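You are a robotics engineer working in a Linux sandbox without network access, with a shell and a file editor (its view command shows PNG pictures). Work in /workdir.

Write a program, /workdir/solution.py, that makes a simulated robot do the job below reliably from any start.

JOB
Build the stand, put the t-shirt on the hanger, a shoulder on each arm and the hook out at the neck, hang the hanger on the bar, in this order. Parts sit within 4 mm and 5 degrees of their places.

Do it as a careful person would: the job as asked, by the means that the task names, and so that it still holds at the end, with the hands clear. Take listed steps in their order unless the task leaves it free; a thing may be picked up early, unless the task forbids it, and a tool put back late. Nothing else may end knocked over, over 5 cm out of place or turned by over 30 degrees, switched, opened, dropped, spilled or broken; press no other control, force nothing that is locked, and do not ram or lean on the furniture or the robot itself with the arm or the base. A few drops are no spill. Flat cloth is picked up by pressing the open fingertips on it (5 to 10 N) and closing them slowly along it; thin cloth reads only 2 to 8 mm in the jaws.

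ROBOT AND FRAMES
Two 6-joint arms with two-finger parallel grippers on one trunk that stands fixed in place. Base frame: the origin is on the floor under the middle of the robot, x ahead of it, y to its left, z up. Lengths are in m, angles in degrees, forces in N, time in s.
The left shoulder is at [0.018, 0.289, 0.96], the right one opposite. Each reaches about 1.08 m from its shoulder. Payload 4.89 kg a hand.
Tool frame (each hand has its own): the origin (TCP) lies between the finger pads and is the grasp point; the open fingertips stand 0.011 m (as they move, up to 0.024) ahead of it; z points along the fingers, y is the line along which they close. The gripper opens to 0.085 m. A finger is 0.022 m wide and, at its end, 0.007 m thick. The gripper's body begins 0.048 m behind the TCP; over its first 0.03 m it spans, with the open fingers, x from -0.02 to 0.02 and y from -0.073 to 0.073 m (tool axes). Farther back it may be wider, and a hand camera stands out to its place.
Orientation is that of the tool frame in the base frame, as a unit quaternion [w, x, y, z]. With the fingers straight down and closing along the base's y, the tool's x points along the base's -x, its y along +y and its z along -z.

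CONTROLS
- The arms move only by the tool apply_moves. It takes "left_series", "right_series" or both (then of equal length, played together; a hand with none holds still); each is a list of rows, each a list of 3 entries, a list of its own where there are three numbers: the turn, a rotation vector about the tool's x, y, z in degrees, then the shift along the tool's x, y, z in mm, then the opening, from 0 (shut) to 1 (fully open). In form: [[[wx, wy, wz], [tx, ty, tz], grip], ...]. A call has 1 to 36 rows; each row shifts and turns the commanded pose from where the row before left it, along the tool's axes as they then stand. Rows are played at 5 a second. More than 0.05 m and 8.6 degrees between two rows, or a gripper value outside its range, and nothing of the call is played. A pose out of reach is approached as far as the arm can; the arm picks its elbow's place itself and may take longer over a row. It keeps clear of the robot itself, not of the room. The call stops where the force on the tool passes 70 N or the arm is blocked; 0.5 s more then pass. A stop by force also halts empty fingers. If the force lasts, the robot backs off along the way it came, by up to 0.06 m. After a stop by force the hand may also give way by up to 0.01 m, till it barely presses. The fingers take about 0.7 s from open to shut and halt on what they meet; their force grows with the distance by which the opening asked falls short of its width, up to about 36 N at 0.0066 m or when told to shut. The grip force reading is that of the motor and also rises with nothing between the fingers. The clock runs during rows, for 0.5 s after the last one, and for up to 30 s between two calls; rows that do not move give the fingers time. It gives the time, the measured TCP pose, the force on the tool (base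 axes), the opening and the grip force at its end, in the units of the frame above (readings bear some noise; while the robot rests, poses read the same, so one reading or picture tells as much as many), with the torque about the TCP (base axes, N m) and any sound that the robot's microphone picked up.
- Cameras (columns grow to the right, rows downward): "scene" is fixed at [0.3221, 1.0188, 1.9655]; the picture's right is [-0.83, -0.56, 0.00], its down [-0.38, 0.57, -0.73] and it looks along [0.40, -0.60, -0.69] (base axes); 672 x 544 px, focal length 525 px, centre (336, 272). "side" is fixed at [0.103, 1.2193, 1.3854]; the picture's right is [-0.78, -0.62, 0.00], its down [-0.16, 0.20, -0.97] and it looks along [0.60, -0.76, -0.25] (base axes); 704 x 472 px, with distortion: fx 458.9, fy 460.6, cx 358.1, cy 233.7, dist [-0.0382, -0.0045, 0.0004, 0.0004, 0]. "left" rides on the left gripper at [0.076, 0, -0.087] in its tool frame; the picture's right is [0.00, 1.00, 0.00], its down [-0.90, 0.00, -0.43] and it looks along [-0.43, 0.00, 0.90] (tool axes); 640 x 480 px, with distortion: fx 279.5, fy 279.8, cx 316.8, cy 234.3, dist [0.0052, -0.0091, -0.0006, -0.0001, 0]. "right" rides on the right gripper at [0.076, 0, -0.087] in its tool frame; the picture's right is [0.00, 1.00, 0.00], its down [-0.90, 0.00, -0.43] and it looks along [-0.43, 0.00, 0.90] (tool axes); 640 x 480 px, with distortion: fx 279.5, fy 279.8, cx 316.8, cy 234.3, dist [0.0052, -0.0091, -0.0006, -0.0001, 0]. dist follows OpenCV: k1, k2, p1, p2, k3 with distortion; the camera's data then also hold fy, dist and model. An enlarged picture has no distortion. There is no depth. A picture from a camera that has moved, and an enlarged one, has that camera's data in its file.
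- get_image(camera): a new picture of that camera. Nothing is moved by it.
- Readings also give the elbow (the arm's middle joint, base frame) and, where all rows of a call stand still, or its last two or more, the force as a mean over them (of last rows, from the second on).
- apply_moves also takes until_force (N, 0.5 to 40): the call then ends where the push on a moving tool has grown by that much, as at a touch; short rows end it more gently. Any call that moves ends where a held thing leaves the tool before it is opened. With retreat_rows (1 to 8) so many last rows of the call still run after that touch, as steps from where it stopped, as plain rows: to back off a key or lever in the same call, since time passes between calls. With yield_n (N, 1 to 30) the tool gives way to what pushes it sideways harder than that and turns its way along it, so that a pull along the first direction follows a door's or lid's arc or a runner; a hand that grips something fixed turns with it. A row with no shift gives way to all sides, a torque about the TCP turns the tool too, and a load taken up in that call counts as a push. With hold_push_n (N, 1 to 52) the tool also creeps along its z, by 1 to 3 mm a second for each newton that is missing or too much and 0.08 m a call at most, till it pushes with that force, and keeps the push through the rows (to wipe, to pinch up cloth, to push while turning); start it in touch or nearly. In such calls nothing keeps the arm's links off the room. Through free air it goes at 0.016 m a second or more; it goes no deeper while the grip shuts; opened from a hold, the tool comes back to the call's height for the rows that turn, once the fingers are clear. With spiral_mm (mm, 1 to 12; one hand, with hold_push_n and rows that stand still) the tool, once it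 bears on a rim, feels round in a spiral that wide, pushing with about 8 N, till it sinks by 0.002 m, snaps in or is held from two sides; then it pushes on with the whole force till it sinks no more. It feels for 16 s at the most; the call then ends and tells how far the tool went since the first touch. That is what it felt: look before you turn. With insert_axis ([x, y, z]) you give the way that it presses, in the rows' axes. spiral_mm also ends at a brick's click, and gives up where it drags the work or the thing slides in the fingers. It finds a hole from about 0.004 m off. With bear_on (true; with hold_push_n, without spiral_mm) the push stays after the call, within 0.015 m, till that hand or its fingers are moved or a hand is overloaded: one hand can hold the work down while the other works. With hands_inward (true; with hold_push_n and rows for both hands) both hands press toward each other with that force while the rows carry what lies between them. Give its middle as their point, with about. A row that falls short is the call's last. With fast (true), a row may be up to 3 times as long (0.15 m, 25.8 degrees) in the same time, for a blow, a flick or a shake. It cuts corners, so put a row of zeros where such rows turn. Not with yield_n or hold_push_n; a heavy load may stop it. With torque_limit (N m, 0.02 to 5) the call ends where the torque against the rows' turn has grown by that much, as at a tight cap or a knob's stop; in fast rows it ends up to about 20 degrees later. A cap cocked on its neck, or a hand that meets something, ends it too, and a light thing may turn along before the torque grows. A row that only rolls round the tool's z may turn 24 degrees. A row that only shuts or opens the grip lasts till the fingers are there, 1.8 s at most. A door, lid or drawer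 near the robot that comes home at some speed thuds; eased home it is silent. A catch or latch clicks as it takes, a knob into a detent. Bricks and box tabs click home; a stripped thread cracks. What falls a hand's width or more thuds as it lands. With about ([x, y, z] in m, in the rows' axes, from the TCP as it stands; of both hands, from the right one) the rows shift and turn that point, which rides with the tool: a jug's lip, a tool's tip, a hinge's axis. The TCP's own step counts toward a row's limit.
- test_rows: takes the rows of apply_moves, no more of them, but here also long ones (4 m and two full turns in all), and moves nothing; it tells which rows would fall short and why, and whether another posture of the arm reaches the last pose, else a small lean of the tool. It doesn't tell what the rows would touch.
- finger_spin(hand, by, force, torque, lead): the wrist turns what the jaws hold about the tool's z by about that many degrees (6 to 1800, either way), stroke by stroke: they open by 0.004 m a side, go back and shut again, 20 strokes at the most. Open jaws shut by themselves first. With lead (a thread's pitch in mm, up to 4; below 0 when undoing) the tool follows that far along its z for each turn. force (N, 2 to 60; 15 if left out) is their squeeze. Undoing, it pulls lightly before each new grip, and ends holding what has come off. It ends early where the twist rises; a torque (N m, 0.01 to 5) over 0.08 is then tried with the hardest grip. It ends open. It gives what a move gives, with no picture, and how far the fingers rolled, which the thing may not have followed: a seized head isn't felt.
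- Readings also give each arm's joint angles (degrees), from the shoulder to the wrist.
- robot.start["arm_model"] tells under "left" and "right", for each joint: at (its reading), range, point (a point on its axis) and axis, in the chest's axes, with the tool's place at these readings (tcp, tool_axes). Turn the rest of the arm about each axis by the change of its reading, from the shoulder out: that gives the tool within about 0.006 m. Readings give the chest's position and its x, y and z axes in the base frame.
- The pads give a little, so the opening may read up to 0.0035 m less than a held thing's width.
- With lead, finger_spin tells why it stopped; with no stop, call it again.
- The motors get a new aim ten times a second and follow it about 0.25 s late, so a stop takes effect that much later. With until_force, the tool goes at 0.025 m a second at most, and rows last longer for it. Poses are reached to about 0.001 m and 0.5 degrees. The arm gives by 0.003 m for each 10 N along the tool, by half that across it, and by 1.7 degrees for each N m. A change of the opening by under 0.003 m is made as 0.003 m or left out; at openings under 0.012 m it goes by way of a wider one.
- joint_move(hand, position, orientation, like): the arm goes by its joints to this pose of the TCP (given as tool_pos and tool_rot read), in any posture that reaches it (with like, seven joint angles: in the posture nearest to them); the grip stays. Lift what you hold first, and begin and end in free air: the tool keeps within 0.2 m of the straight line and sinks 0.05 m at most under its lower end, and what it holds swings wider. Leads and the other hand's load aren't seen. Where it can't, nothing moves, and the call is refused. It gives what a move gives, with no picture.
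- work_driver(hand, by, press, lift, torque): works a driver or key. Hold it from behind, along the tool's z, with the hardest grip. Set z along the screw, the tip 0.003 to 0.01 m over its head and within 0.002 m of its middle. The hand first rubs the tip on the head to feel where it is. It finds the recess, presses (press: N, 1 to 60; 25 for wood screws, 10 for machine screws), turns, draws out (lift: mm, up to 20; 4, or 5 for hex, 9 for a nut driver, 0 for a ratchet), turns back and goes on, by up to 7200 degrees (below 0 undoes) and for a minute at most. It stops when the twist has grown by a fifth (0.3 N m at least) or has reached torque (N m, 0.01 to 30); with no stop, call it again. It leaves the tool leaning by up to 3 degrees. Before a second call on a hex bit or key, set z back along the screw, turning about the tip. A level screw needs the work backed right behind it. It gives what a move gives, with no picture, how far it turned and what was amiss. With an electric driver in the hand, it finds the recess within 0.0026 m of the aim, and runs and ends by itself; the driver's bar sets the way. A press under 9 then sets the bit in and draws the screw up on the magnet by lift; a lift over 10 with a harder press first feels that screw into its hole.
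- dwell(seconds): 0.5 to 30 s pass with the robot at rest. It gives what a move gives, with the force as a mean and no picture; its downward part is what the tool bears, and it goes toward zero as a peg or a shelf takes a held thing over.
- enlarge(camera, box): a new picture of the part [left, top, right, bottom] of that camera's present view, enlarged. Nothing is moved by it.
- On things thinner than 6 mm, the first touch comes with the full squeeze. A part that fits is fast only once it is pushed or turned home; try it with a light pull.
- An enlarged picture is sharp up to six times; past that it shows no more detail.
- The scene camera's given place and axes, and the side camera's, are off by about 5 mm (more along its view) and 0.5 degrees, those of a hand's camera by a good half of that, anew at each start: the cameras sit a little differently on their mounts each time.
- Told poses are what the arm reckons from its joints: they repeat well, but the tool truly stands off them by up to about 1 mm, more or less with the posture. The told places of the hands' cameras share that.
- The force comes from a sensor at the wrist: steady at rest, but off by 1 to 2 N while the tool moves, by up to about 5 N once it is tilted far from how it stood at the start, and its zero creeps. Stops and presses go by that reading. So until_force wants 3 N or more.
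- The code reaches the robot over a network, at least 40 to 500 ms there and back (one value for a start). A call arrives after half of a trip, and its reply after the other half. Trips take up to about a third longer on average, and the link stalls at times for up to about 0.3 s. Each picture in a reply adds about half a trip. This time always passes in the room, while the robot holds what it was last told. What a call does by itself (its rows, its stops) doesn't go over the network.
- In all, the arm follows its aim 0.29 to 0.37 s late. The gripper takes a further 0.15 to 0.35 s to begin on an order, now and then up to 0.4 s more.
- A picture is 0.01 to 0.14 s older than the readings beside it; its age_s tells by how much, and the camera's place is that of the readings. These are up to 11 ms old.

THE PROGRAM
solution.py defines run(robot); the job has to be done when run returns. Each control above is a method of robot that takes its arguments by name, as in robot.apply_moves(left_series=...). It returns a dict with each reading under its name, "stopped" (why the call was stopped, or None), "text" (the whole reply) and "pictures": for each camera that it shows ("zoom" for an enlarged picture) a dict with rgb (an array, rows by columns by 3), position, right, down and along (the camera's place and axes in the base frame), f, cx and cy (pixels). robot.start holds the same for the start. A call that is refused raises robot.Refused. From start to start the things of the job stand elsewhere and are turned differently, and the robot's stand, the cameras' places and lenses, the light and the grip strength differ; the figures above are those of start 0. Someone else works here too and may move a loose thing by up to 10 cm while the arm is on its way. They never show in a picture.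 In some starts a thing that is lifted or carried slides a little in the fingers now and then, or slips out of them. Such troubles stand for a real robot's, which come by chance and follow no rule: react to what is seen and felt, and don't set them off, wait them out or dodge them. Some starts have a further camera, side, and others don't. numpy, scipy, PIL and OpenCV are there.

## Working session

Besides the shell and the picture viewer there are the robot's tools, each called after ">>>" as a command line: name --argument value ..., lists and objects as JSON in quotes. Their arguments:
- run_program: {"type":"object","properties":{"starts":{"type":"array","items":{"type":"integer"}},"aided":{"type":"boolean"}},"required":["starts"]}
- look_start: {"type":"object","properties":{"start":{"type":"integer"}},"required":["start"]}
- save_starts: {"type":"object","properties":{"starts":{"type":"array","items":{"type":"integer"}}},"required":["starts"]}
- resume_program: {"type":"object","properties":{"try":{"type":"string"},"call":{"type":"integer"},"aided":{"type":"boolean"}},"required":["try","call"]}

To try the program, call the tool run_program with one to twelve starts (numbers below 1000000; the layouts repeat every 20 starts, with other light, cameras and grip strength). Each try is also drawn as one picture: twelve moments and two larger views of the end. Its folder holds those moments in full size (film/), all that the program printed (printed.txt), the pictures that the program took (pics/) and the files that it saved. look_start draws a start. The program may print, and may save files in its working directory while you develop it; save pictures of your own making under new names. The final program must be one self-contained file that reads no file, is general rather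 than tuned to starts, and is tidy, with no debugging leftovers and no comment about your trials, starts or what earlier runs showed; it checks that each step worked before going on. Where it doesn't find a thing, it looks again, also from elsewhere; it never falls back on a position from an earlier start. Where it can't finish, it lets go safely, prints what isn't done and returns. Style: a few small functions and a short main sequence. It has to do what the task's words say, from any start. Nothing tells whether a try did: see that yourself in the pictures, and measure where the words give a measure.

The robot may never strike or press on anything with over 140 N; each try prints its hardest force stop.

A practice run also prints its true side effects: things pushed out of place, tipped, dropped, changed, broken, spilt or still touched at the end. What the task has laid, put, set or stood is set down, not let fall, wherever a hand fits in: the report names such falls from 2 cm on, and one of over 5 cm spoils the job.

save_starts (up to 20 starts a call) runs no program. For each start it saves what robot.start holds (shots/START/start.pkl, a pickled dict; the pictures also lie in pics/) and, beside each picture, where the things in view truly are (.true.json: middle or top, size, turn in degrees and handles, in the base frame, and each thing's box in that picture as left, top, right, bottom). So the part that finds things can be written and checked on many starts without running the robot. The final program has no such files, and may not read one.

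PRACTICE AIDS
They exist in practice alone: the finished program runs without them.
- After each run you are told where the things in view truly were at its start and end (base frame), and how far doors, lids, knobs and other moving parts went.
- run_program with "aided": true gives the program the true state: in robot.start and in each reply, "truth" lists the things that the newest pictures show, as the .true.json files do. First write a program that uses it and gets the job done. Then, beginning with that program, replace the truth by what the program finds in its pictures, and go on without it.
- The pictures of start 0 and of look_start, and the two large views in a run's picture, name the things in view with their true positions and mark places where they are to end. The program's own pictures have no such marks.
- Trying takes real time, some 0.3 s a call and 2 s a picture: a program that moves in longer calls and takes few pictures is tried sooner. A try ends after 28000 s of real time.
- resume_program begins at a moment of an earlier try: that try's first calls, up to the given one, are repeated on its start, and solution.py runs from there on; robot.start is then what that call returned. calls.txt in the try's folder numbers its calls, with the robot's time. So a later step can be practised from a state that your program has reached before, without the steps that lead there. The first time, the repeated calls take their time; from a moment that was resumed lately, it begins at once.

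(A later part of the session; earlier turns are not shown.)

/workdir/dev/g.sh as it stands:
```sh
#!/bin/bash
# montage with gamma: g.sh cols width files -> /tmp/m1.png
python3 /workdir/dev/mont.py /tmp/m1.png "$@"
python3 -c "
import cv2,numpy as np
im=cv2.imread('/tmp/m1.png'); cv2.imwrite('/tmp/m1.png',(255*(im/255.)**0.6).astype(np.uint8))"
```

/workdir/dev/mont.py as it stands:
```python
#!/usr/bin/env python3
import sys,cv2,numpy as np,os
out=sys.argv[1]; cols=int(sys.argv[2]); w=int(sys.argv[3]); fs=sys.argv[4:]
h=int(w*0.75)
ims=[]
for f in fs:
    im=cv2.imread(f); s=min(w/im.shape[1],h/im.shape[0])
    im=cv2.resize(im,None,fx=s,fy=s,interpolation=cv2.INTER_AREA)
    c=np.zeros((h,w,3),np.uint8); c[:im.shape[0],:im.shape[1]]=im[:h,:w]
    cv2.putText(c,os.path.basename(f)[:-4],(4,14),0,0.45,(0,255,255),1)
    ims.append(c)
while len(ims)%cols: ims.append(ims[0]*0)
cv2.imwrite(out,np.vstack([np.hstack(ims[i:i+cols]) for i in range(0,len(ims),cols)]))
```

>>> run_program --starts '[16,18,11,15,13,14,0]' --aided true

```text
start 16: the program ran to its end; ended at 71 s after 36 calls; force stops 0; side effects: cr hanger is still touched; cr top is still touched; picture: runs/015_start16/film.png
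truly, at the start (base frame, m): rail base middle [0.915, 0.01, 0.751], turned -88.0 degrees; steel tube middle [0.781, -0.299, 0.746], turned -99.0 degrees; steel tube middle [0.768, -0.382, 0.746], turned -99.0 degrees; tube joiner middle [0.606, -0.146, 0.758], turned -57.0 degrees; side hook middle [0.582, 0.128, 0.731], turned -69.0 degrees; post head middle [0.633, 0.003, 0.756], turned -35.0 degrees; steel tube middle [0.774, -0.34, 0.746], turned -99.0 degrees; steel tube middle [0.761, -0.423, 0.746], turned -99.0 degrees; tube joiner middle [0.713, -0.148, 0.758], turned -42.0 degrees; side hook middle [0.704, 0.043, 0.731], turned 68.0 degrees; post head middle [0.673, -0.062, 0.756], turned -80.0 degrees; top bar middle [0.755, -0.465, 0.746], turned -9.0 degrees; end knob middle [0.742, 0.278, 0.732], turned 118.0 degrees; end knob middle [0.713, 0.193, 0.732], turned -64.0 degrees; t-shirt middle [0.679, 0.44, 0.755], its own corners (two of the hem, then the upper outer ends) [[0.646, 0.423, 0.734], [0.612, 0.452, 0.721], [0.657, 0.395, 0.721], [0.592, 0.507, 0.721]], the middle of its top edge [0.721, 0.455, 0.722], 15% lying open; hanger middle [0.967, 0.482, 0.742], turned -101.0 degrees
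truly, at the end (base frame, m): rail base middle [0.915, 0.01, 0.751], turned -88.0 degrees; steel tube middle [0.781, -0.299, 0.746], turned -99.0 degrees; steel tube middle [0.768, -0.382, 0.746], turned -99.0 degrees; tube joiner middle [0.606, -0.146, 0.758], turned -57.0 degrees; side hook middle [0.582, 0.128, 0.731], turned -69.0 degrees; post head middle [0.633, 0.003, 0.756], turned -35.0 degrees; steel tube middle [0.774, -0.34, 0.746], turned -99.0 degrees; steel tube middle [0.761, -0.423, 0.746], turned -99.0 degrees; tube joiner middle [0.713, -0.148, 0.758], turned -42.0 degrees; side hook middle [0.704, 0.043, 0.731], turned 68.0 degrees; post head middle [0.673, -0.062, 0.756], turned -80.0 degrees; top bar middle [0.755, -0.465, 0.746], turned -9.0 degrees; end knob middle [0.742, 0.278, 0.732], turned 118.0 degrees; end knob middle [0.713, 0.193, 0.732], turned -64.0 degrees; t-shirt middle [0.599, 0.032, 1.084], its own corners (two of the hem, then the upper outer ends) [[0.633, 0.1, 0.876], [0.632, 0.104, 0.846], [0.577, -0.012, 1.011], [0.669, 0.032, 1.122]], the middle of its top edge [0.581, -0.009, 1.25], 11% lying open; hanger middle [0.654, 0.228, 1.344], turned -100.0 degrees
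[22:39:46 t=8.6] closed gaps 0.0019 0.0853 F [0.  0.2 2. ] [ 0.4 -0.1 -0.8]

start 18: the program ran to its end; ended at 62 s after 35 calls; force stops 0; side effects: cr hanger is still touched; cr top is still touched; picture: runs/015_start18/film.png
truly, at the start (base frame, m): rail base middle [0.916, -0.052, 0.751], turned -87.0 degrees; steel tube middle [0.789, -0.367, 0.746], turned -96.0 degrees; steel tube middle [0.78, -0.45, 0.746], turned -96.0 degrees; tube joiner middle [0.712, -0.055, 0.758], turned -129.0 degrees; side hook middle [0.759, 0.232, 0.731], turned 14.0 degrees; post head middle [0.613, 0.11, 0.756], turned -83.0 degrees; steel tube middle [0.785, -0.409, 0.746], turned -96.0 degrees; steel tube middle [0.776, -0.492, 0.746], turned -96.0 degrees; tube joiner middle [0.631, -0.099, 0.758], turned 137.0 degrees; side hook middle [0.673, 0.032, 0.731], turned 139.0 degrees; post head middle [0.584, 0.174, 0.756], turned -172.0 degrees; top bar middle [0.771, -0.534, 0.746], turned -6.0 degrees; end knob middle [0.577, 0.289, 0.732], turned -178.0 degrees; end knob middle [0.637, -0.158, 0.732], turned -29.0 degrees; t-shirt middle [0.679, 0.39, 0.755], its own corners (two of the hem, then the upper outer ends) [[0.646, 0.373, 0.734], [0.612, 0.402, 0.721], [0.657, 0.345, 0.721], [0.592, 0.457, 0.721]], the middle of its top edge [0.721, 0.405, 0.722], 15% lying open; hanger middle [0.956, 0.388, 0.742], turned -81.0 degrees
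truly, at the end (base frame, m): rail base middle [0.916, -0.052, 0.751], turned -87.0 degrees; steel tube middle [0.789, -0.367, 0.746], turned -96.0 degrees; steel tube middle [0.78, -0.45, 0.746], turned -96.0 degrees; tube joiner middle [0.712, -0.055, 0.758], turned -129.0 degrees; side hook middle [0.759, 0.232, 0.731], turned 14.0 degrees; post head middle [0.603, 0.072, 0.733], turned -20.0 degrees; steel tube middle [0.785, -0.409, 0.746], turned -96.0 degrees; steel tube middle [0.776, -0.492, 0.746], turned -96.0 degrees; tube joiner middle [0.631, -0.099, 0.758], turned 137.0 degrees; side hook middle [0.673, 0.032, 0.731], turned 139.0 degrees; post head middle [0.584, 0.174, 0.756], turned -172.0 degrees; top bar middle [0.771, -0.534, 0.746], turned -6.0 degrees; end knob middle [0.577, 0.289, 0.732], turned -178.0 degrees; end knob middle [0.637, -0.158, 0.732], turned -29.0 degrees; t-shirt middle [0.602, 0.025, 1.07], its own corners (two of the hem, then the upper outer ends) [[0.62, 0.091, 0.861], [0.599, -0.035, 0.82], [0.545, 0.115, 1.005], [0.662, -0.012, 1.115]], the middle of its top edge [0.558, -0.003, 1.241], 10% lying open; hanger middle [0.65, 0.22, 1.216], turned -105.0 degrees
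[22:39:43 t=7.6] closed gaps 0.0021 0.0852 F [0.9 0.9 2. ] [-1.9  3.3  0.5]

start 11: the program ran to its end; ended at 66 s after 35 calls; force stops 0; side effects: cr hanger is still touched; cr top is still touched; picture: runs/015_start11/film.png
truly, at the start (base frame, m): rail base middle [0.901, -0.022, 0.751], turned -84.0 degrees; steel tube middle [0.722, -0.319, 0.746], turned -95.0 degrees; steel tube middle [0.714, -0.403, 0.746], turned -95.0 degrees; tube joiner middle [0.579, -0.046, 0.758], turned 108.0 degrees; side hook middle [0.661, 0.289, 0.731], turned -171.0 degrees; post head middle [0.693, 0.211, 0.756], turned 38.0 degrees; steel tube middle [0.718, -0.361, 0.746], turned -95.0 degrees; steel tube middle [0.71, -0.445, 0.746], turned -95.0 degrees; tube joiner middle [0.602, -0.229, 0.758], turned 92.0 degrees; side hook middle [0.688, 0.061, 0.731], turned 152.0 degrees; post head middle [0.602, 0.065, 0.756], turned 39.0 degrees; top bar middle [0.706, -0.486, 0.746], turned -5.0 degrees; end knob middle [0.708, -0.043, 0.732], turned -41.0 degrees; end knob middle [0.599, -0.147, 0.732], turned -152.0 degrees; t-shirt middle [0.679, 0.44, 0.755], its own corners (two of the hem, then the upper outer ends) [[0.646, 0.423, 0.734], [0.612, 0.452, 0.721], [0.657, 0.395, 0.721], [0.592, 0.507, 0.721]], the middle of its top edge [0.721, 0.455, 0.722], 15% lying open; hanger middle [0.92, 0.479, 0.742], turned -98.0 degrees
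truly, at the end (base frame, m): rail base middle [0.901, -0.022, 0.751], turned -84.0 degrees; steel tube middle [0.722, -0.319, 0.746], turned -95.0 degrees; steel tube middle [0.714, -0.403, 0.746], turned -95.0 degrees; tube joiner middle [0.579, -0.046, 0.758], turned 108.0 degrees; side hook middle [0.661, 0.289, 0.731], turned -171.0 degrees; post head middle [0.693, 0.211, 0.756], turned 38.0 degrees; steel tube middle [0.718, -0.361, 0.746], turned -95.0 degrees; steel tube middle [0.71, -0.445, 0.746], turned -95.0 degrees; tube joiner middle [0.602, -0.229, 0.758], turned 92.0 degrees; side hook middle [0.688, 0.061, 0.731], turned 152.0 degrees; post head middle [0.602, 0.065, 0.756], turned 39.0 degrees; top bar middle [0.706, -0.486, 0.746], turned -5.0 degrees; end knob middle [0.708, -0.043, 0.732], turned -41.0 degrees; end knob middle [0.599, -0.147, 0.732], turned -152.0 degrees; t-shirt middle [0.604, 0.027, 1.095], its own corners (two of the hem, then the upper outer ends) [[0.634, 0.08, 0.888], [0.535, 0.081, 0.843], [0.552, 0.033, 0.985], [0.685, -0.008, 1.127]], the middle of its top edge [0.586, -0.015, 1.236], 10% lying open; hanger middle [0.653, 0.232, 1.28], turned -100.0 degrees
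[22:40:09 t=7.5] closed gaps 0.0024 0.0851 F [0.3 1.3 3.7] [-3.5 -0.6 -0.4]

start 15: the program ran to its end; ended at 56 s after 35 calls; force stops 0; side effects: cr hanger is still touched; cr top is still touched; picture: runs/015_start15/film.png
truly, at the start (base frame, m): rail base middle [0.926, -0.033, 0.751], turned -89.0 degrees; steel tube middle [0.833, -0.377, 0.746], turned -109.0 degrees; steel tube middle [0.806, -0.457, 0.746], turned -109.0 degrees; tube joiner middle [0.626, -0.34, 0.758], turned 73.0 degrees; side hook middle [0.746, 0.07, 0.731], turned 81.0 degrees; post head middle [0.623, -0.11, 0.756], turned -22.0 degrees; steel tube middle [0.819, -0.417, 0.746], turned -109.0 degrees; steel tube middle [0.792, -0.496, 0.746], turned -109.0 degrees; tube joiner middle [0.597, 0.053, 0.758], turned -141.0 degrees; side hook middle [0.656, -0.019, 0.731], turned 55.0 degrees; post head middle [0.644, 0.219, 0.756], turned 25.0 degrees; top bar middle [0.778, -0.536, 0.746], turned -19.0 degrees; end knob middle [0.734, -0.114, 0.732], turned -14.0 degrees; end knob middle [0.585, 0.153, 0.732], turned -40.0 degrees; t-shirt middle [0.679, 0.39, 0.755], its own corners (two of the hem, then the upper outer ends) [[0.646, 0.373, 0.734], [0.612, 0.402, 0.721], [0.657, 0.345, 0.721], [0.592, 0.457, 0.721]], the middle of its top edge [0.721, 0.405, 0.722], 15% lying open; hanger middle [0.936, 0.423, 0.742], turned -82.0 degrees
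truly, at the end (base frame, m): rail base middle [0.926, -0.033, 0.751], turned -89.0 degrees; steel tube middle [0.833, -0.377, 0.746], turned -109.0 degrees; steel tube middle [0.806, -0.457, 0.746], turned -109.0 degrees; tube joiner middle [0.626, -0.34, 0.758], turned 73.0 degrees; side hook middle [0.746, 0.07, 0.731], turned 81.0 degrees; post head middle [0.623, -0.11, 0.756], turned -22.0 degrees; steel tube middle [0.819, -0.417, 0.746], turned -109.0 degrees; steel tube middle [0.792, -0.496, 0.746], turned -109.0 degrees; tube joiner middle [0.597, 0.053, 0.758], turned -141.0 degrees; side hook middle [0.656, -0.019, 0.731], turned 55.0 degrees; post head middle [0.644, 0.219, 0.756], turned 25.0 degrees; top bar middle [0.778, -0.536, 0.746], turned -19.0 degrees; end knob middle [0.734, -0.114, 0.732], turned -14.0 degrees; end knob middle [0.585, 0.153, 0.732], turned -40.0 degrees; t-shirt middle [0.599, 0.022, 1.033], its own corners (two of the hem, then the upper outer ends) [[0.612, 0.0, 0.79], [0.655, 0.083, 0.744], [0.54, -0.001, 0.953], [0.659, -0.01, 1.1]], the middle of its top edge [0.544, 0.013, 1.255], 9% lying open; hanger middle [0.653, 0.23, 1.339], turned -92.0 degrees
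[22:39:46 t=7.4] closed gaps 0.0021 0.0852 F [-0.4  0.   1. ] [1.5 1.4 2.3]

start 13: the program ran to its end; ended at 56 s after 36 calls; force stops 0; side effects: cr hanger is still touched; cr top is still touched; picture: runs/015_start13/film.png
truly, at the start (base frame, m): rail base middle [0.927, -0.067, 0.751], turned -91.0 degrees; steel tube middle [0.936, -0.385, 0.746], turned -106.0 degrees; steel tube middle [0.913, -0.466, 0.746], turned -106.0 degrees; tube joiner middle [0.685, -0.362, 0.758], turned -106.0 degrees; side hook middle [0.693, 0.154, 0.731], turned 17.0 degrees; post head middle [0.763, 0.026, 0.756], turned 8.0 degrees; steel tube middle [0.925, -0.425, 0.746], turned -106.0 degrees; steel tube middle [0.902, -0.506, 0.746], turned -106.0 degrees; tube joiner middle [0.672, -0.178, 0.758], turned -143.0 degrees; side hook middle [0.675, -0.056, 0.731], turned -11.0 degrees; post head middle [0.659, -0.288, 0.756], turned 102.0 degrees; top bar middle [0.89, -0.546, 0.746], turned -16.0 degrees; end knob middle [0.594, -0.068, 0.732], turned 83.0 degrees; end knob middle [0.696, -0.113, 0.732], turned 77.0 degrees; t-shirt middle [0.729, 0.39, 0.755], its own corners (two of the hem, then the upper outer ends) [[0.696, 0.373, 0.734], [0.662, 0.402, 0.721], [0.707, 0.345, 0.721], [0.642, 0.457, 0.721]], the middle of its top edge [0.771, 0.405, 0.722], 15% lying open; hanger middle [0.999, 0.378, 0.742], turned -78.0 degrees
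truly, at the end (base frame, m): rail base middle [0.927, -0.067, 0.751], turned -91.0 degrees; steel tube middle [0.936, -0.385, 0.746], turned -106.0 degrees; steel tube middle [0.913, -0.466, 0.746], turned -106.0 degrees; tube joiner middle [0.685, -0.362, 0.758], turned -106.0 degrees; side hook middle [0.693, 0.154, 0.731], turned 17.0 degrees; post head middle [0.763, 0.026, 0.756], turned 8.0 degrees; steel tube middle [0.925, -0.425, 0.746], turned -106.0 degrees; steel tube middle [0.902, -0.506, 0.746], turned -106.0 degrees; tube joiner middle [0.672, -0.178, 0.758], turned -143.0 degrees; side hook middle [0.675, -0.056, 0.731], turned -11.0 degrees; post head middle [0.659, -0.288, 0.756], turned 102.0 degrees; top bar middle [0.89, -0.546, 0.746], turned -16.0 degrees; end knob middle [0.594, -0.068, 0.732], turned 83.0 degrees; end knob middle [0.696, -0.113, 0.732], turned 77.0 degrees; t-shirt middle [0.603, 0.027, 1.068], its own corners (two of the hem, then the upper outer ends) [[0.616, 0.015, 0.862], [0.592, -0.035, 0.814], [0.56, 0.123, 1.004], [0.639, -0.03, 1.107]], the middle of its top edge [0.564, 0.009, 1.239], 11% lying open; hanger middle [0.655, 0.229, 1.28], turned -104.0 degrees
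[22:39:41 t=7.3] closed gaps 0.002 0.0853 F [-0.1 -0.2  1.2] [-2.   0.   0.2]

start 14: the program ran to its end; ended at 35 s after 17 calls; force stops 0; side effects: cr top is still touched; picture: runs/015_start14/film.png
truly, at the start (base frame, m): rail base middle [0.897, 0.083, 0.751], turned -93.0 degrees; steel tube middle [0.862, -0.228, 0.746], turned -97.0 degrees; steel tube middle [0.852, -0.311, 0.746], turned -97.0 degrees; tube joiner middle [0.713, -0.129, 0.758], turned -115.0 degrees; side hook middle [0.645, 0.336, 0.731], turned 156.0 degrees; post head middle [0.65, -0.045, 0.756], turned 82.0 degrees; steel tube middle [0.857, -0.27, 0.746], turned -97.0 degrees; steel tube middle [0.847, -0.353, 0.746], turned -97.0 degrees; tube joiner middle [0.672, 0.272, 0.758], turned 73.0 degrees; side hook middle [0.648, 0.171, 0.731], turned -119.0 degrees; post head middle [0.631, 0.1, 0.756], turned -7.0 degrees; top bar middle [0.842, -0.395, 0.746], turned -7.0 degrees; end knob middle [0.673, 0.008, 0.732], turned 117.0 degrees; end knob middle [0.57, 0.166, 0.732], turned -84.0 degrees; t-shirt middle [0.679, 0.54, 0.755], its own corners (two of the hem, then the upper outer ends) [[0.646, 0.523, 0.734], [0.612, 0.552, 0.721], [0.657, 0.495, 0.721], [0.592, 0.607, 0.721]], the middle of its top edge [0.721, 0.555, 0.722], 15% lying open; hanger middle [0.969, 0.581, 0.742], turned -83.0 degrees
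truly, at the end (base frame, m): rail base middle [0.897, 0.083, 0.751], turned -93.0 degrees; steel tube middle [0.862, -0.228, 0.746], turned -97.0 degrees; steel tube middle [0.852, -0.311, 0.746], turned -97.0 degrees; tube joiner middle [0.713, -0.129, 0.758], turned -115.0 degrees; side hook middle [0.645, 0.336, 0.731], turned 156.0 degrees; post head middle [0.65, -0.045, 0.756], turned 82.0 degrees; steel tube middle [0.857, -0.27, 0.746], turned -97.0 degrees; steel tube middle [0.847, -0.353, 0.746], turned -97.0 degrees; tube joiner middle [0.672, 0.272, 0.758], turned 73.0 degrees; side hook middle [0.647, 0.171, 0.731], turned -119.0 degrees; post head middle [0.631, 0.1, 0.756], turned -7.0 degrees; top bar middle [0.842, -0.395, 0.746], turned -7.0 degrees; end knob middle [0.673, 0.008, 0.732], turned 117.0 degrees; end knob middle [0.57, 0.166, 0.732], turned -84.0 degrees; t-shirt middle [0.601, 0.021, 1.076], its own corners (two of the hem, then the upper outer ends) [[0.677, 0.075, 0.853], [0.609, 0.017, 0.831], [0.519, 0.035, 1.063], [0.611, -0.051, 1.067]], the middle of its top edge [0.592, 0.011, 1.269], 11% lying open; hanger middle [0.969, 0.581, 0.742], turned -83.0 degrees
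[22:40:02 t=7.5] closed gaps 0.002 0.0851 F [0.5 0.2 0.3] [-0.8  2.4 -4.5]

start 0: the program ran to its end; ended at 35 s after 17 calls; force stops 0; side effects: cr top is still touched; picture: runs/015_start0/film.png
truly, at the start (base frame, m): rail base middle [0.857, 0.092, 0.751], turned -95.0 degrees; steel tube middle [0.738, -0.258, 0.746], turned -75.0 degrees; steel tube middle [0.761, -0.339, 0.746], turned -75.0 degrees; tube joiner middle [0.641, -0.144, 0.758], turned 121.0 degrees; side hook middle [0.751, 0.409, 0.731], turned 107.0 degrees; post head middle [0.58, 0.334, 0.756], turned -23.0 degrees; steel tube middle [0.75, -0.299, 0.746], turned -75.0 degrees; steel tube middle [0.772, -0.38, 0.746], turned -75.0 degrees; tube joiner middle [0.595, -0.09, 0.758], turned 6.0 degrees; side hook middle [0.598, 0.137, 0.731], turned -121.0 degrees; post head middle [0.575, 0.261, 0.756], turned 61.0 degrees; top bar middle [0.783, -0.42, 0.746], turned 15.0 degrees; end knob middle [0.626, 0.056, 0.732], turned 62.0 degrees; end knob middle [0.639, 0.269, 0.732], turned 76.0 degrees; t-shirt middle [0.629, 0.54, 0.755], its own corners (two of the hem, then the upper outer ends) [[0.596, 0.523, 0.734], [0.562, 0.552, 0.721], [0.607, 0.495, 0.721], [0.542, 0.607, 0.721]], the middle of its top edge [0.671, 0.555, 0.722], 15% lying open; hanger middle [0.955, 0.56, 0.742], turned -83.0 degrees
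truly, at the end (base frame, m): rail base middle [0.857, 0.092, 0.751], turned -95.0 degrees; steel tube middle [0.738, -0.258, 0.746], turned -75.0 degrees; steel tube middle [0.761, -0.339, 0.746], turned -75.0 degrees; tube joiner middle [0.641, -0.144, 0.758], turned 121.0 degrees; side hook middle [0.751, 0.409, 0.731], turned 107.0 degrees; post head middle [0.58, 0.334, 0.756], turned -23.0 degrees; steel tube middle [0.75, -0.299, 0.746], turned -75.0 degrees; steel tube middle [0.772, -0.38, 0.746], turned -75.0 degrees; tube joiner middle [0.595, -0.09, 0.758], turned 6.0 degrees; side hook middle [0.598, 0.137, 0.731], turned -121.0 degrees; post head middle [0.575, 0.261, 0.756], turned 61.0 degrees; top bar middle [0.783, -0.42, 0.746], turned 15.0 degrees; end knob middle [0.626, 0.056, 0.732], turned 62.0 degrees; end knob middle [0.624, 0.274, 0.732], turned 158.0 degrees; t-shirt middle [0.604, 0.027, 1.084], its own corners (two of the hem, then the upper outer ends) [[0.621, 0.092, 0.858], [0.514, 0.086, 0.859], [0.593, 0.01, 1.033], [0.62, -0.047, 1.053]], the middle of its top edge [0.592, 0.012, 1.269], 11% lying open; hanger middle [0.955, 0.56, 0.742], turned -83.0 degrees
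[22:40:00 t=7.3] closed gaps 0.0018 0.0851 F [-0.3  0.2  0.5] [ 0.3 -1.4  1.8]
```

```bash
cd /workdir; for n in 16 18 11 15 13 14 0; do echo == $n; cat runs/015_start$n/log.txt; done; dev/g.sh 6 330 $(for n in 16 18 11 15 13; do echo runs/015_start$n/{v0,v1,vr,h,i0,i2}.png; done)
```

```text
== 16
t=18.9 a roll -144.69515353123398 az -112.61986494804046 gaps 0.0024 0.0853 F [ 0.6  0.3 -0.9] [(-101.0, 90)]
t=24.5 grasp gaps 0.0024 0.0032 F [ 0.5 -0.1 -1.7] [(-101.0, 90)]
t=38.0 hole [ 0.01360811  0.07166907 -0.01015476] az 93 miss [0.0389, 0.0389] gaps 0.0305 0.0032 F [ 0.9  1.4 -0.3] [(-101.0, 90)]
t=57.0 h gaps 0.0065 0.0032 F [ 0.6  0.7 -1.2] [(95.0, 99)]
t=62.0 i0 gaps 0.0065 0.0032 F [ 1.9  0.  -1.3] [(-101.0, 46)]
t=66.1 i1 gaps 0.0065 0.0032 F [ 1.5  0.2 -1.3] [(-100.0, 19)]
t=69.4 i2 gaps 0.0065 0.0032 F [ 1.5  0.1 -1.5] [(-100.0, 19)]
== 18
t=14.7 a roll -133.87528085392753 az -116.56505117707802 gaps 0.0021 0.0852 F [-1.5  3.2  0.9] [(-81.0, 90)]
t=21.2 grasp gaps 0.0021 0.0036 F [-1.8  3.2  0.6] [(-81.0, 90)]
t=34.2 hole [ 0.01446653  0.04134618 -0.05640254] az 92 miss [0.0004, 0.0004] gaps 0.03 0.0036 F [-1.4  3.1 -1.8] [(-81.0, 90)]
t=51.6 h gaps 0.0063 0.0036 F [-1.5  2.1 -1.8] [(112.0, 98)]
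t=55.3 i0 gaps 0.006 0.0036 F [-1.9  2.4 -2. ] [(-107.0, 61)]
t=58.1 i1 gaps 0.006 0.0036 F [-1.4  2.7 -1.5] [(-105.0, 48)]
t=60.5 i2 gaps 0.006 0.0036 F [-1.8  2.6 -1.9] [(-105.0, 49)]
== 11
t=14.6 a roll -125.15406805031262 az -107.5924245621816 gaps 0.0021 0.0851 F [-3.6 -0.4 -0.4] [(-98.0, 90)]
t=24.1 grasp gaps 0.0021 0.0038 F [-3.5 -0.6 -0.6] [(-98.0, 90)]
t=36.8 hole [ 0.02075304  0.0768754  -0.03409551] az 87 miss [0.0408, 0.0408] gaps 0.0301 0.0038 F [-3.7 -0.6 -1. ] [(-98.0, 90)]
t=54.5 h gaps 0.0063 0.0038 F [-3.4 -0.5 -1.6] [(89.0, 100)]
t=58.6 i0 gaps 0.0063 0.0038 F [-3.3 -0.3 -1.3] [(-100.0, 55)]
t=61.9 i1 gaps 0.0063 0.0038 F [-3.2 -0.4 -1. ] [(-100.0, 35)]
t=64.6 i2 gaps 0.0063 0.0038 F [-3.6 -0.2 -1.1] [(-100.0, 35)]
== 15
t=14.7 a roll -144.0362434679265 az -105.2551187030578 gaps 0.0021 0.0852 F [1.7 1.5 2.6] [(-82.0, 90)]
t=19.1 grasp gaps 0.0021 0.0024 F [1.8 1.3 1.9] [(-82.0, 90)]
t=31.8 hole [-0.04735631 -0.00131805 -0.08689015] az -170 miss [0.0001, 0.0001] gaps 0.03 0.0024 F [0.7 2.  1.1] [(-82.0, 90)]
t=48.3 h gaps 0.006 0.0024 F [0.6 1.8 1.4] [(9.0, 98)]
t=51.8 i0 gaps 0.006 0.0024 F [1.1 1.7 2. ] [(-89.0, 46)]
t=54.3 i1 gaps 0.006 0.0024 F [1.3 1.3 1.6] [(-91.0, 18)]
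t=56.0 i2 gaps 0.006 0.0024 F [1.3 1.7 1.6] [(-92.0, 18)]
== 13
t=16.3 a roll -111.50143432404792 az -119.31000707091616 gaps 0.002 0.0853 F [-1.7  0.1  0. ] [(-78.0, 90)]
t=21.2 grasp gaps 0.002 0.0032 F [-2.2 -0.2 -0.2] [(-78.0, 90)]
t=32.6 hole [ 0.00836781  0.05450324 -0.0293948 ] az 101 miss [0.0343, 0.0343] gaps 0.03 0.0032 F [-1.2 -0.4 -0.9] [(-78.0, 90)]
t=49.1 h gaps 0.0068 0.0032 F [-1.4 -0.4 -1. ] [(115.0, 103)]
t=52.3 i0 gaps 0.0068 0.0032 F [-1.5 -0.8 -0.8] [(-105.0, 58)]
t=54.4 i1 gaps 0.0068 0.0032 F [-2.1 -0.2 -0.9] [(-104.0, 38)]
t=56.0 i2 gaps 0.0068 0.0032 F [-1.7 -0.7 -0.6] [(-104.0, 37)]
== 14
t=17.0 a roll -147.78388844269256 az -100.00797980144135 gaps 0.002 0.0851 F [-1.   2.6 -4.7] [(-83.0, 90)]
t=22.1 grasp gaps 0.002 0.0028 F [-0.9  2.3 -4.9] [(-83.0, 90)]
t=34.7 hole [-0.01092694  0.13551533  0.04554047] az 103 miss [0.0383, 0.0383] gaps 0.03 0.0028 F [-1.   1.7 -5. ] [(-83.0, 90)]
== 0
t=17.2 a roll -158.7676493388438 az -98.27589282707521 gaps 0.0018 0.0851 F [ 0.3 -0.9  1.5] [(-83.0, 90)]
t=21.7 grasp gaps 0.0018 0.0032 F [ 0.  -1.7  1.2] [(-83.0, 90)]
```

View /tmp/m1.png

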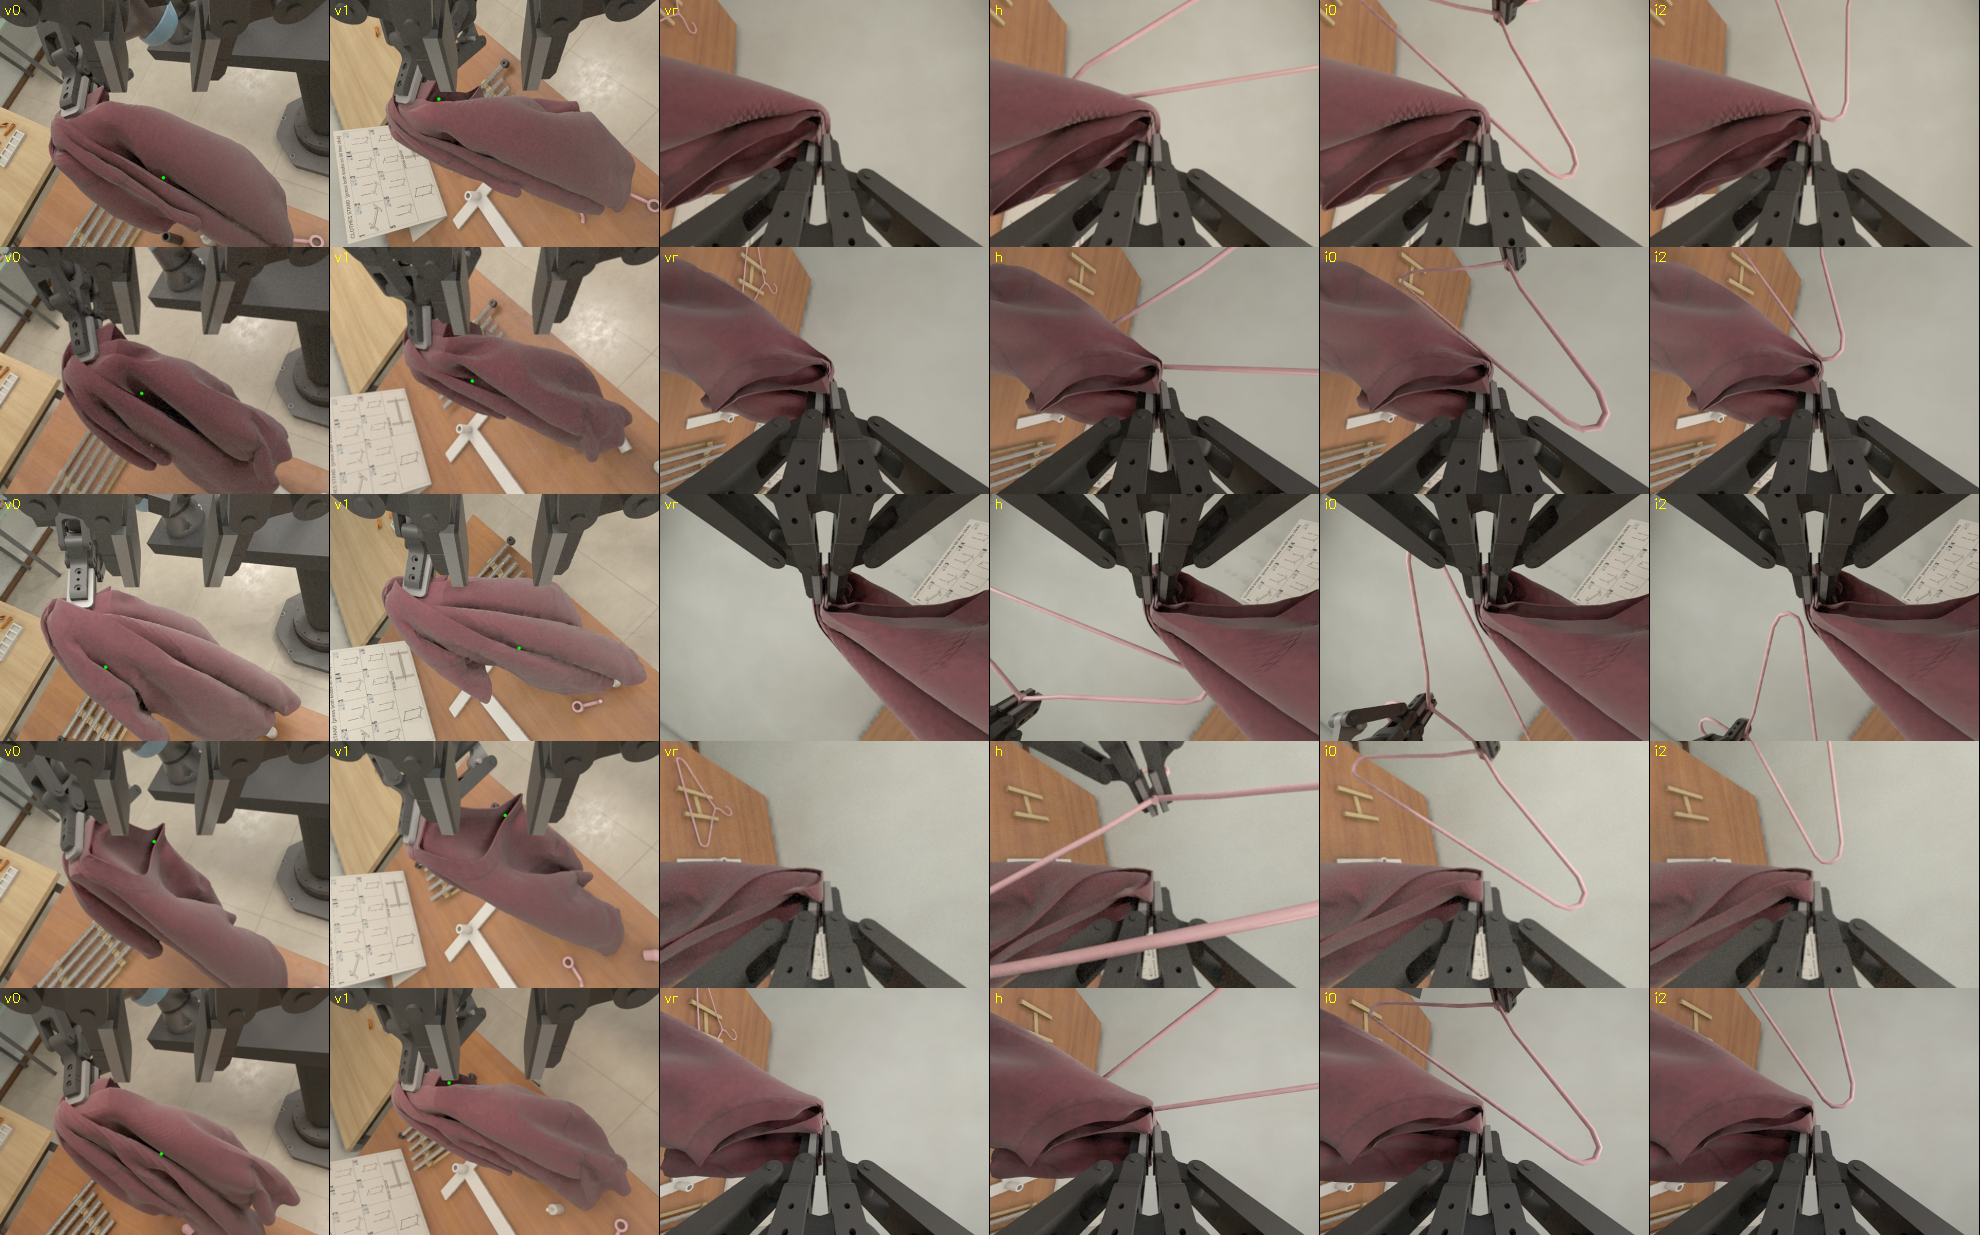

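```bash
cd /workdir
cat exp/sh7.py; ls runs/010_start11; cat runs/010_start11/log.txt 2>/dev/null | head -20; dev/g.sh 5 390 runs/010_start11/[a-e]*.png runs/010_start13/[a-e]*.png
```

```text
def run(robot):
    rig=Rig(robot)
    n=layout(rig)
    kind={16:'stretch',18:'stretch',15:'ridge',13:'edge',11:'edge2',14:'spread',0:'ear'}[n]
    log=open('log.txt','w')
    def note(m):
        s=shirt(rig); log.write(f"t={rig.now['clock']} {m} gaps {rig.gap('left')} {rig.gap('right')} F {rig.force('left')} {rig.force('right')} neck {s['neck']} own {s['own_corners']}\n"); log.flush()
    C=np.array([0.63,0.24,1.40]); f=45; F=heading(f); L=heading(f+90); roll=-158
    def hand(p,r=0): 
        T=aim(p,F,-Z); return frame(p,turn(F,r)@T[:3,:3])
    N=np.array([0.59,0.195,1.08])
    mv(rig,left=tool([0.6,0.45,1.05],-45),right=hand(N-0.15*F))
    p=take_sleeve(rig)
    mv(rig,left=[tool([p[0],p[1],1.0],-45),tool(C+[0,0.12,0],-20,15,roll/2),tool(C,-20,15,roll)],rest=4)
    save('a',rig.picture('right')); note('a')
    N=np.array(shirt(rig)['neck'])
    g,r,op={'stretch':((0.01,0.04,-0.12),0,1.0),'ridge':((0.02,0.015,0.08),0,0.5),'ear':((0.008,0.03,0.06),0,0.6),
            'edge':((0.02,-0.016,0.012),-25,0.35),'edge2':((0.012,-0.008,0.025),-25,0.3),'spread':((0.035,0.0,0.0),-25,0)}[kind]
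    G=N+g[0]*F+g[1]*L+g[2]*Z
    mv(rig,right=hand(G-0.06*F,r),grips={'right':op})
    save('b',rig.picture('right'))
    mv(rig,right=hand(G,r),step=0.015)
    save('c',rig.picture('right'))
    rig.jaws('right',1 if kind=='spread' else 0,1)
    save('d',rig.picture('right')); save('ds',zoom_on(rig,'scene',N,0.45)); note('grasp')
    if kind=='stretch':
        A=np.array([0.66,0.26,1.3])
        TL=tool(A,-45,40,-60)
        def TR(d): return tool(A-d*Y,45,70,0)
        mv(rig,left=TL,right=TR(0.36),rest=2)
        for k,d in enumerate(np.arange(0.38,0.75,0.025)):
            mv(rig,right=TR(d),step=0.0125,rest=2)
            save(f's{k}',zoom_on(rig,'scene',A-0.3*Y,0.7)); 
            if k%2==0: save(f't{k}',zoom_on(rig,'side',A-0.3*Y-0.1*Z,0.8))
            note(f'd {d:.3f}')
            if min(rig.gap('left'),rig.gap('right'))<0.0007 or abs(rig.force('left')[1])>32: break
        return
    rig.jaws('left',0.6,1)
    C2=np.array([0.62,0.05,1.36])
    view=eye(np.array([0.42,0.28,1.27]),C2-0.1*Z)
    mv(rig,left=tool(C+[0,0.15,0.0],-20,15,-80))
    mv(rig,left=[tool([0.55,0.42,1.38],-40,30,0),view])
    if kind=='spread':
        mv(rig,right=tool(C2,45,100),rest=2)
        save('v0',zoom_on(rig,'left',C2-0.08*Z,0.4)); save('v1',rig.picture('right')); save('v2',zoom_on(rig,'scene',C2-0.1*Z,0.5)); note('v'); return
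    for k,ro in enumerate((0,70,-70,-140)):
        mv(rig,right=tool(C2,30,20,ro),rest=2)
        save(f'v{k}',zoom_on(rig,'left',C2-0.1*Z,0.4)); note(f'v{k}')
a.png
al.png
as.png
b.png
bl.png
bs.png
c.png
calls.txt
cl.png
cs.png
d.png
dl.png
ds.png
e.png
el.png
es.png
f1.png
f1l.png
f1s.png
f2.png
f2l.png
f2s.png
f3.png
f3l.png
f3s.png
f4.png
f4l.png
f4s.png
f5.png
f5l.png
f5s.png
f6.png
f6l.png
f6s.png
film.png
handover.png
printed.txt
solution.py
```

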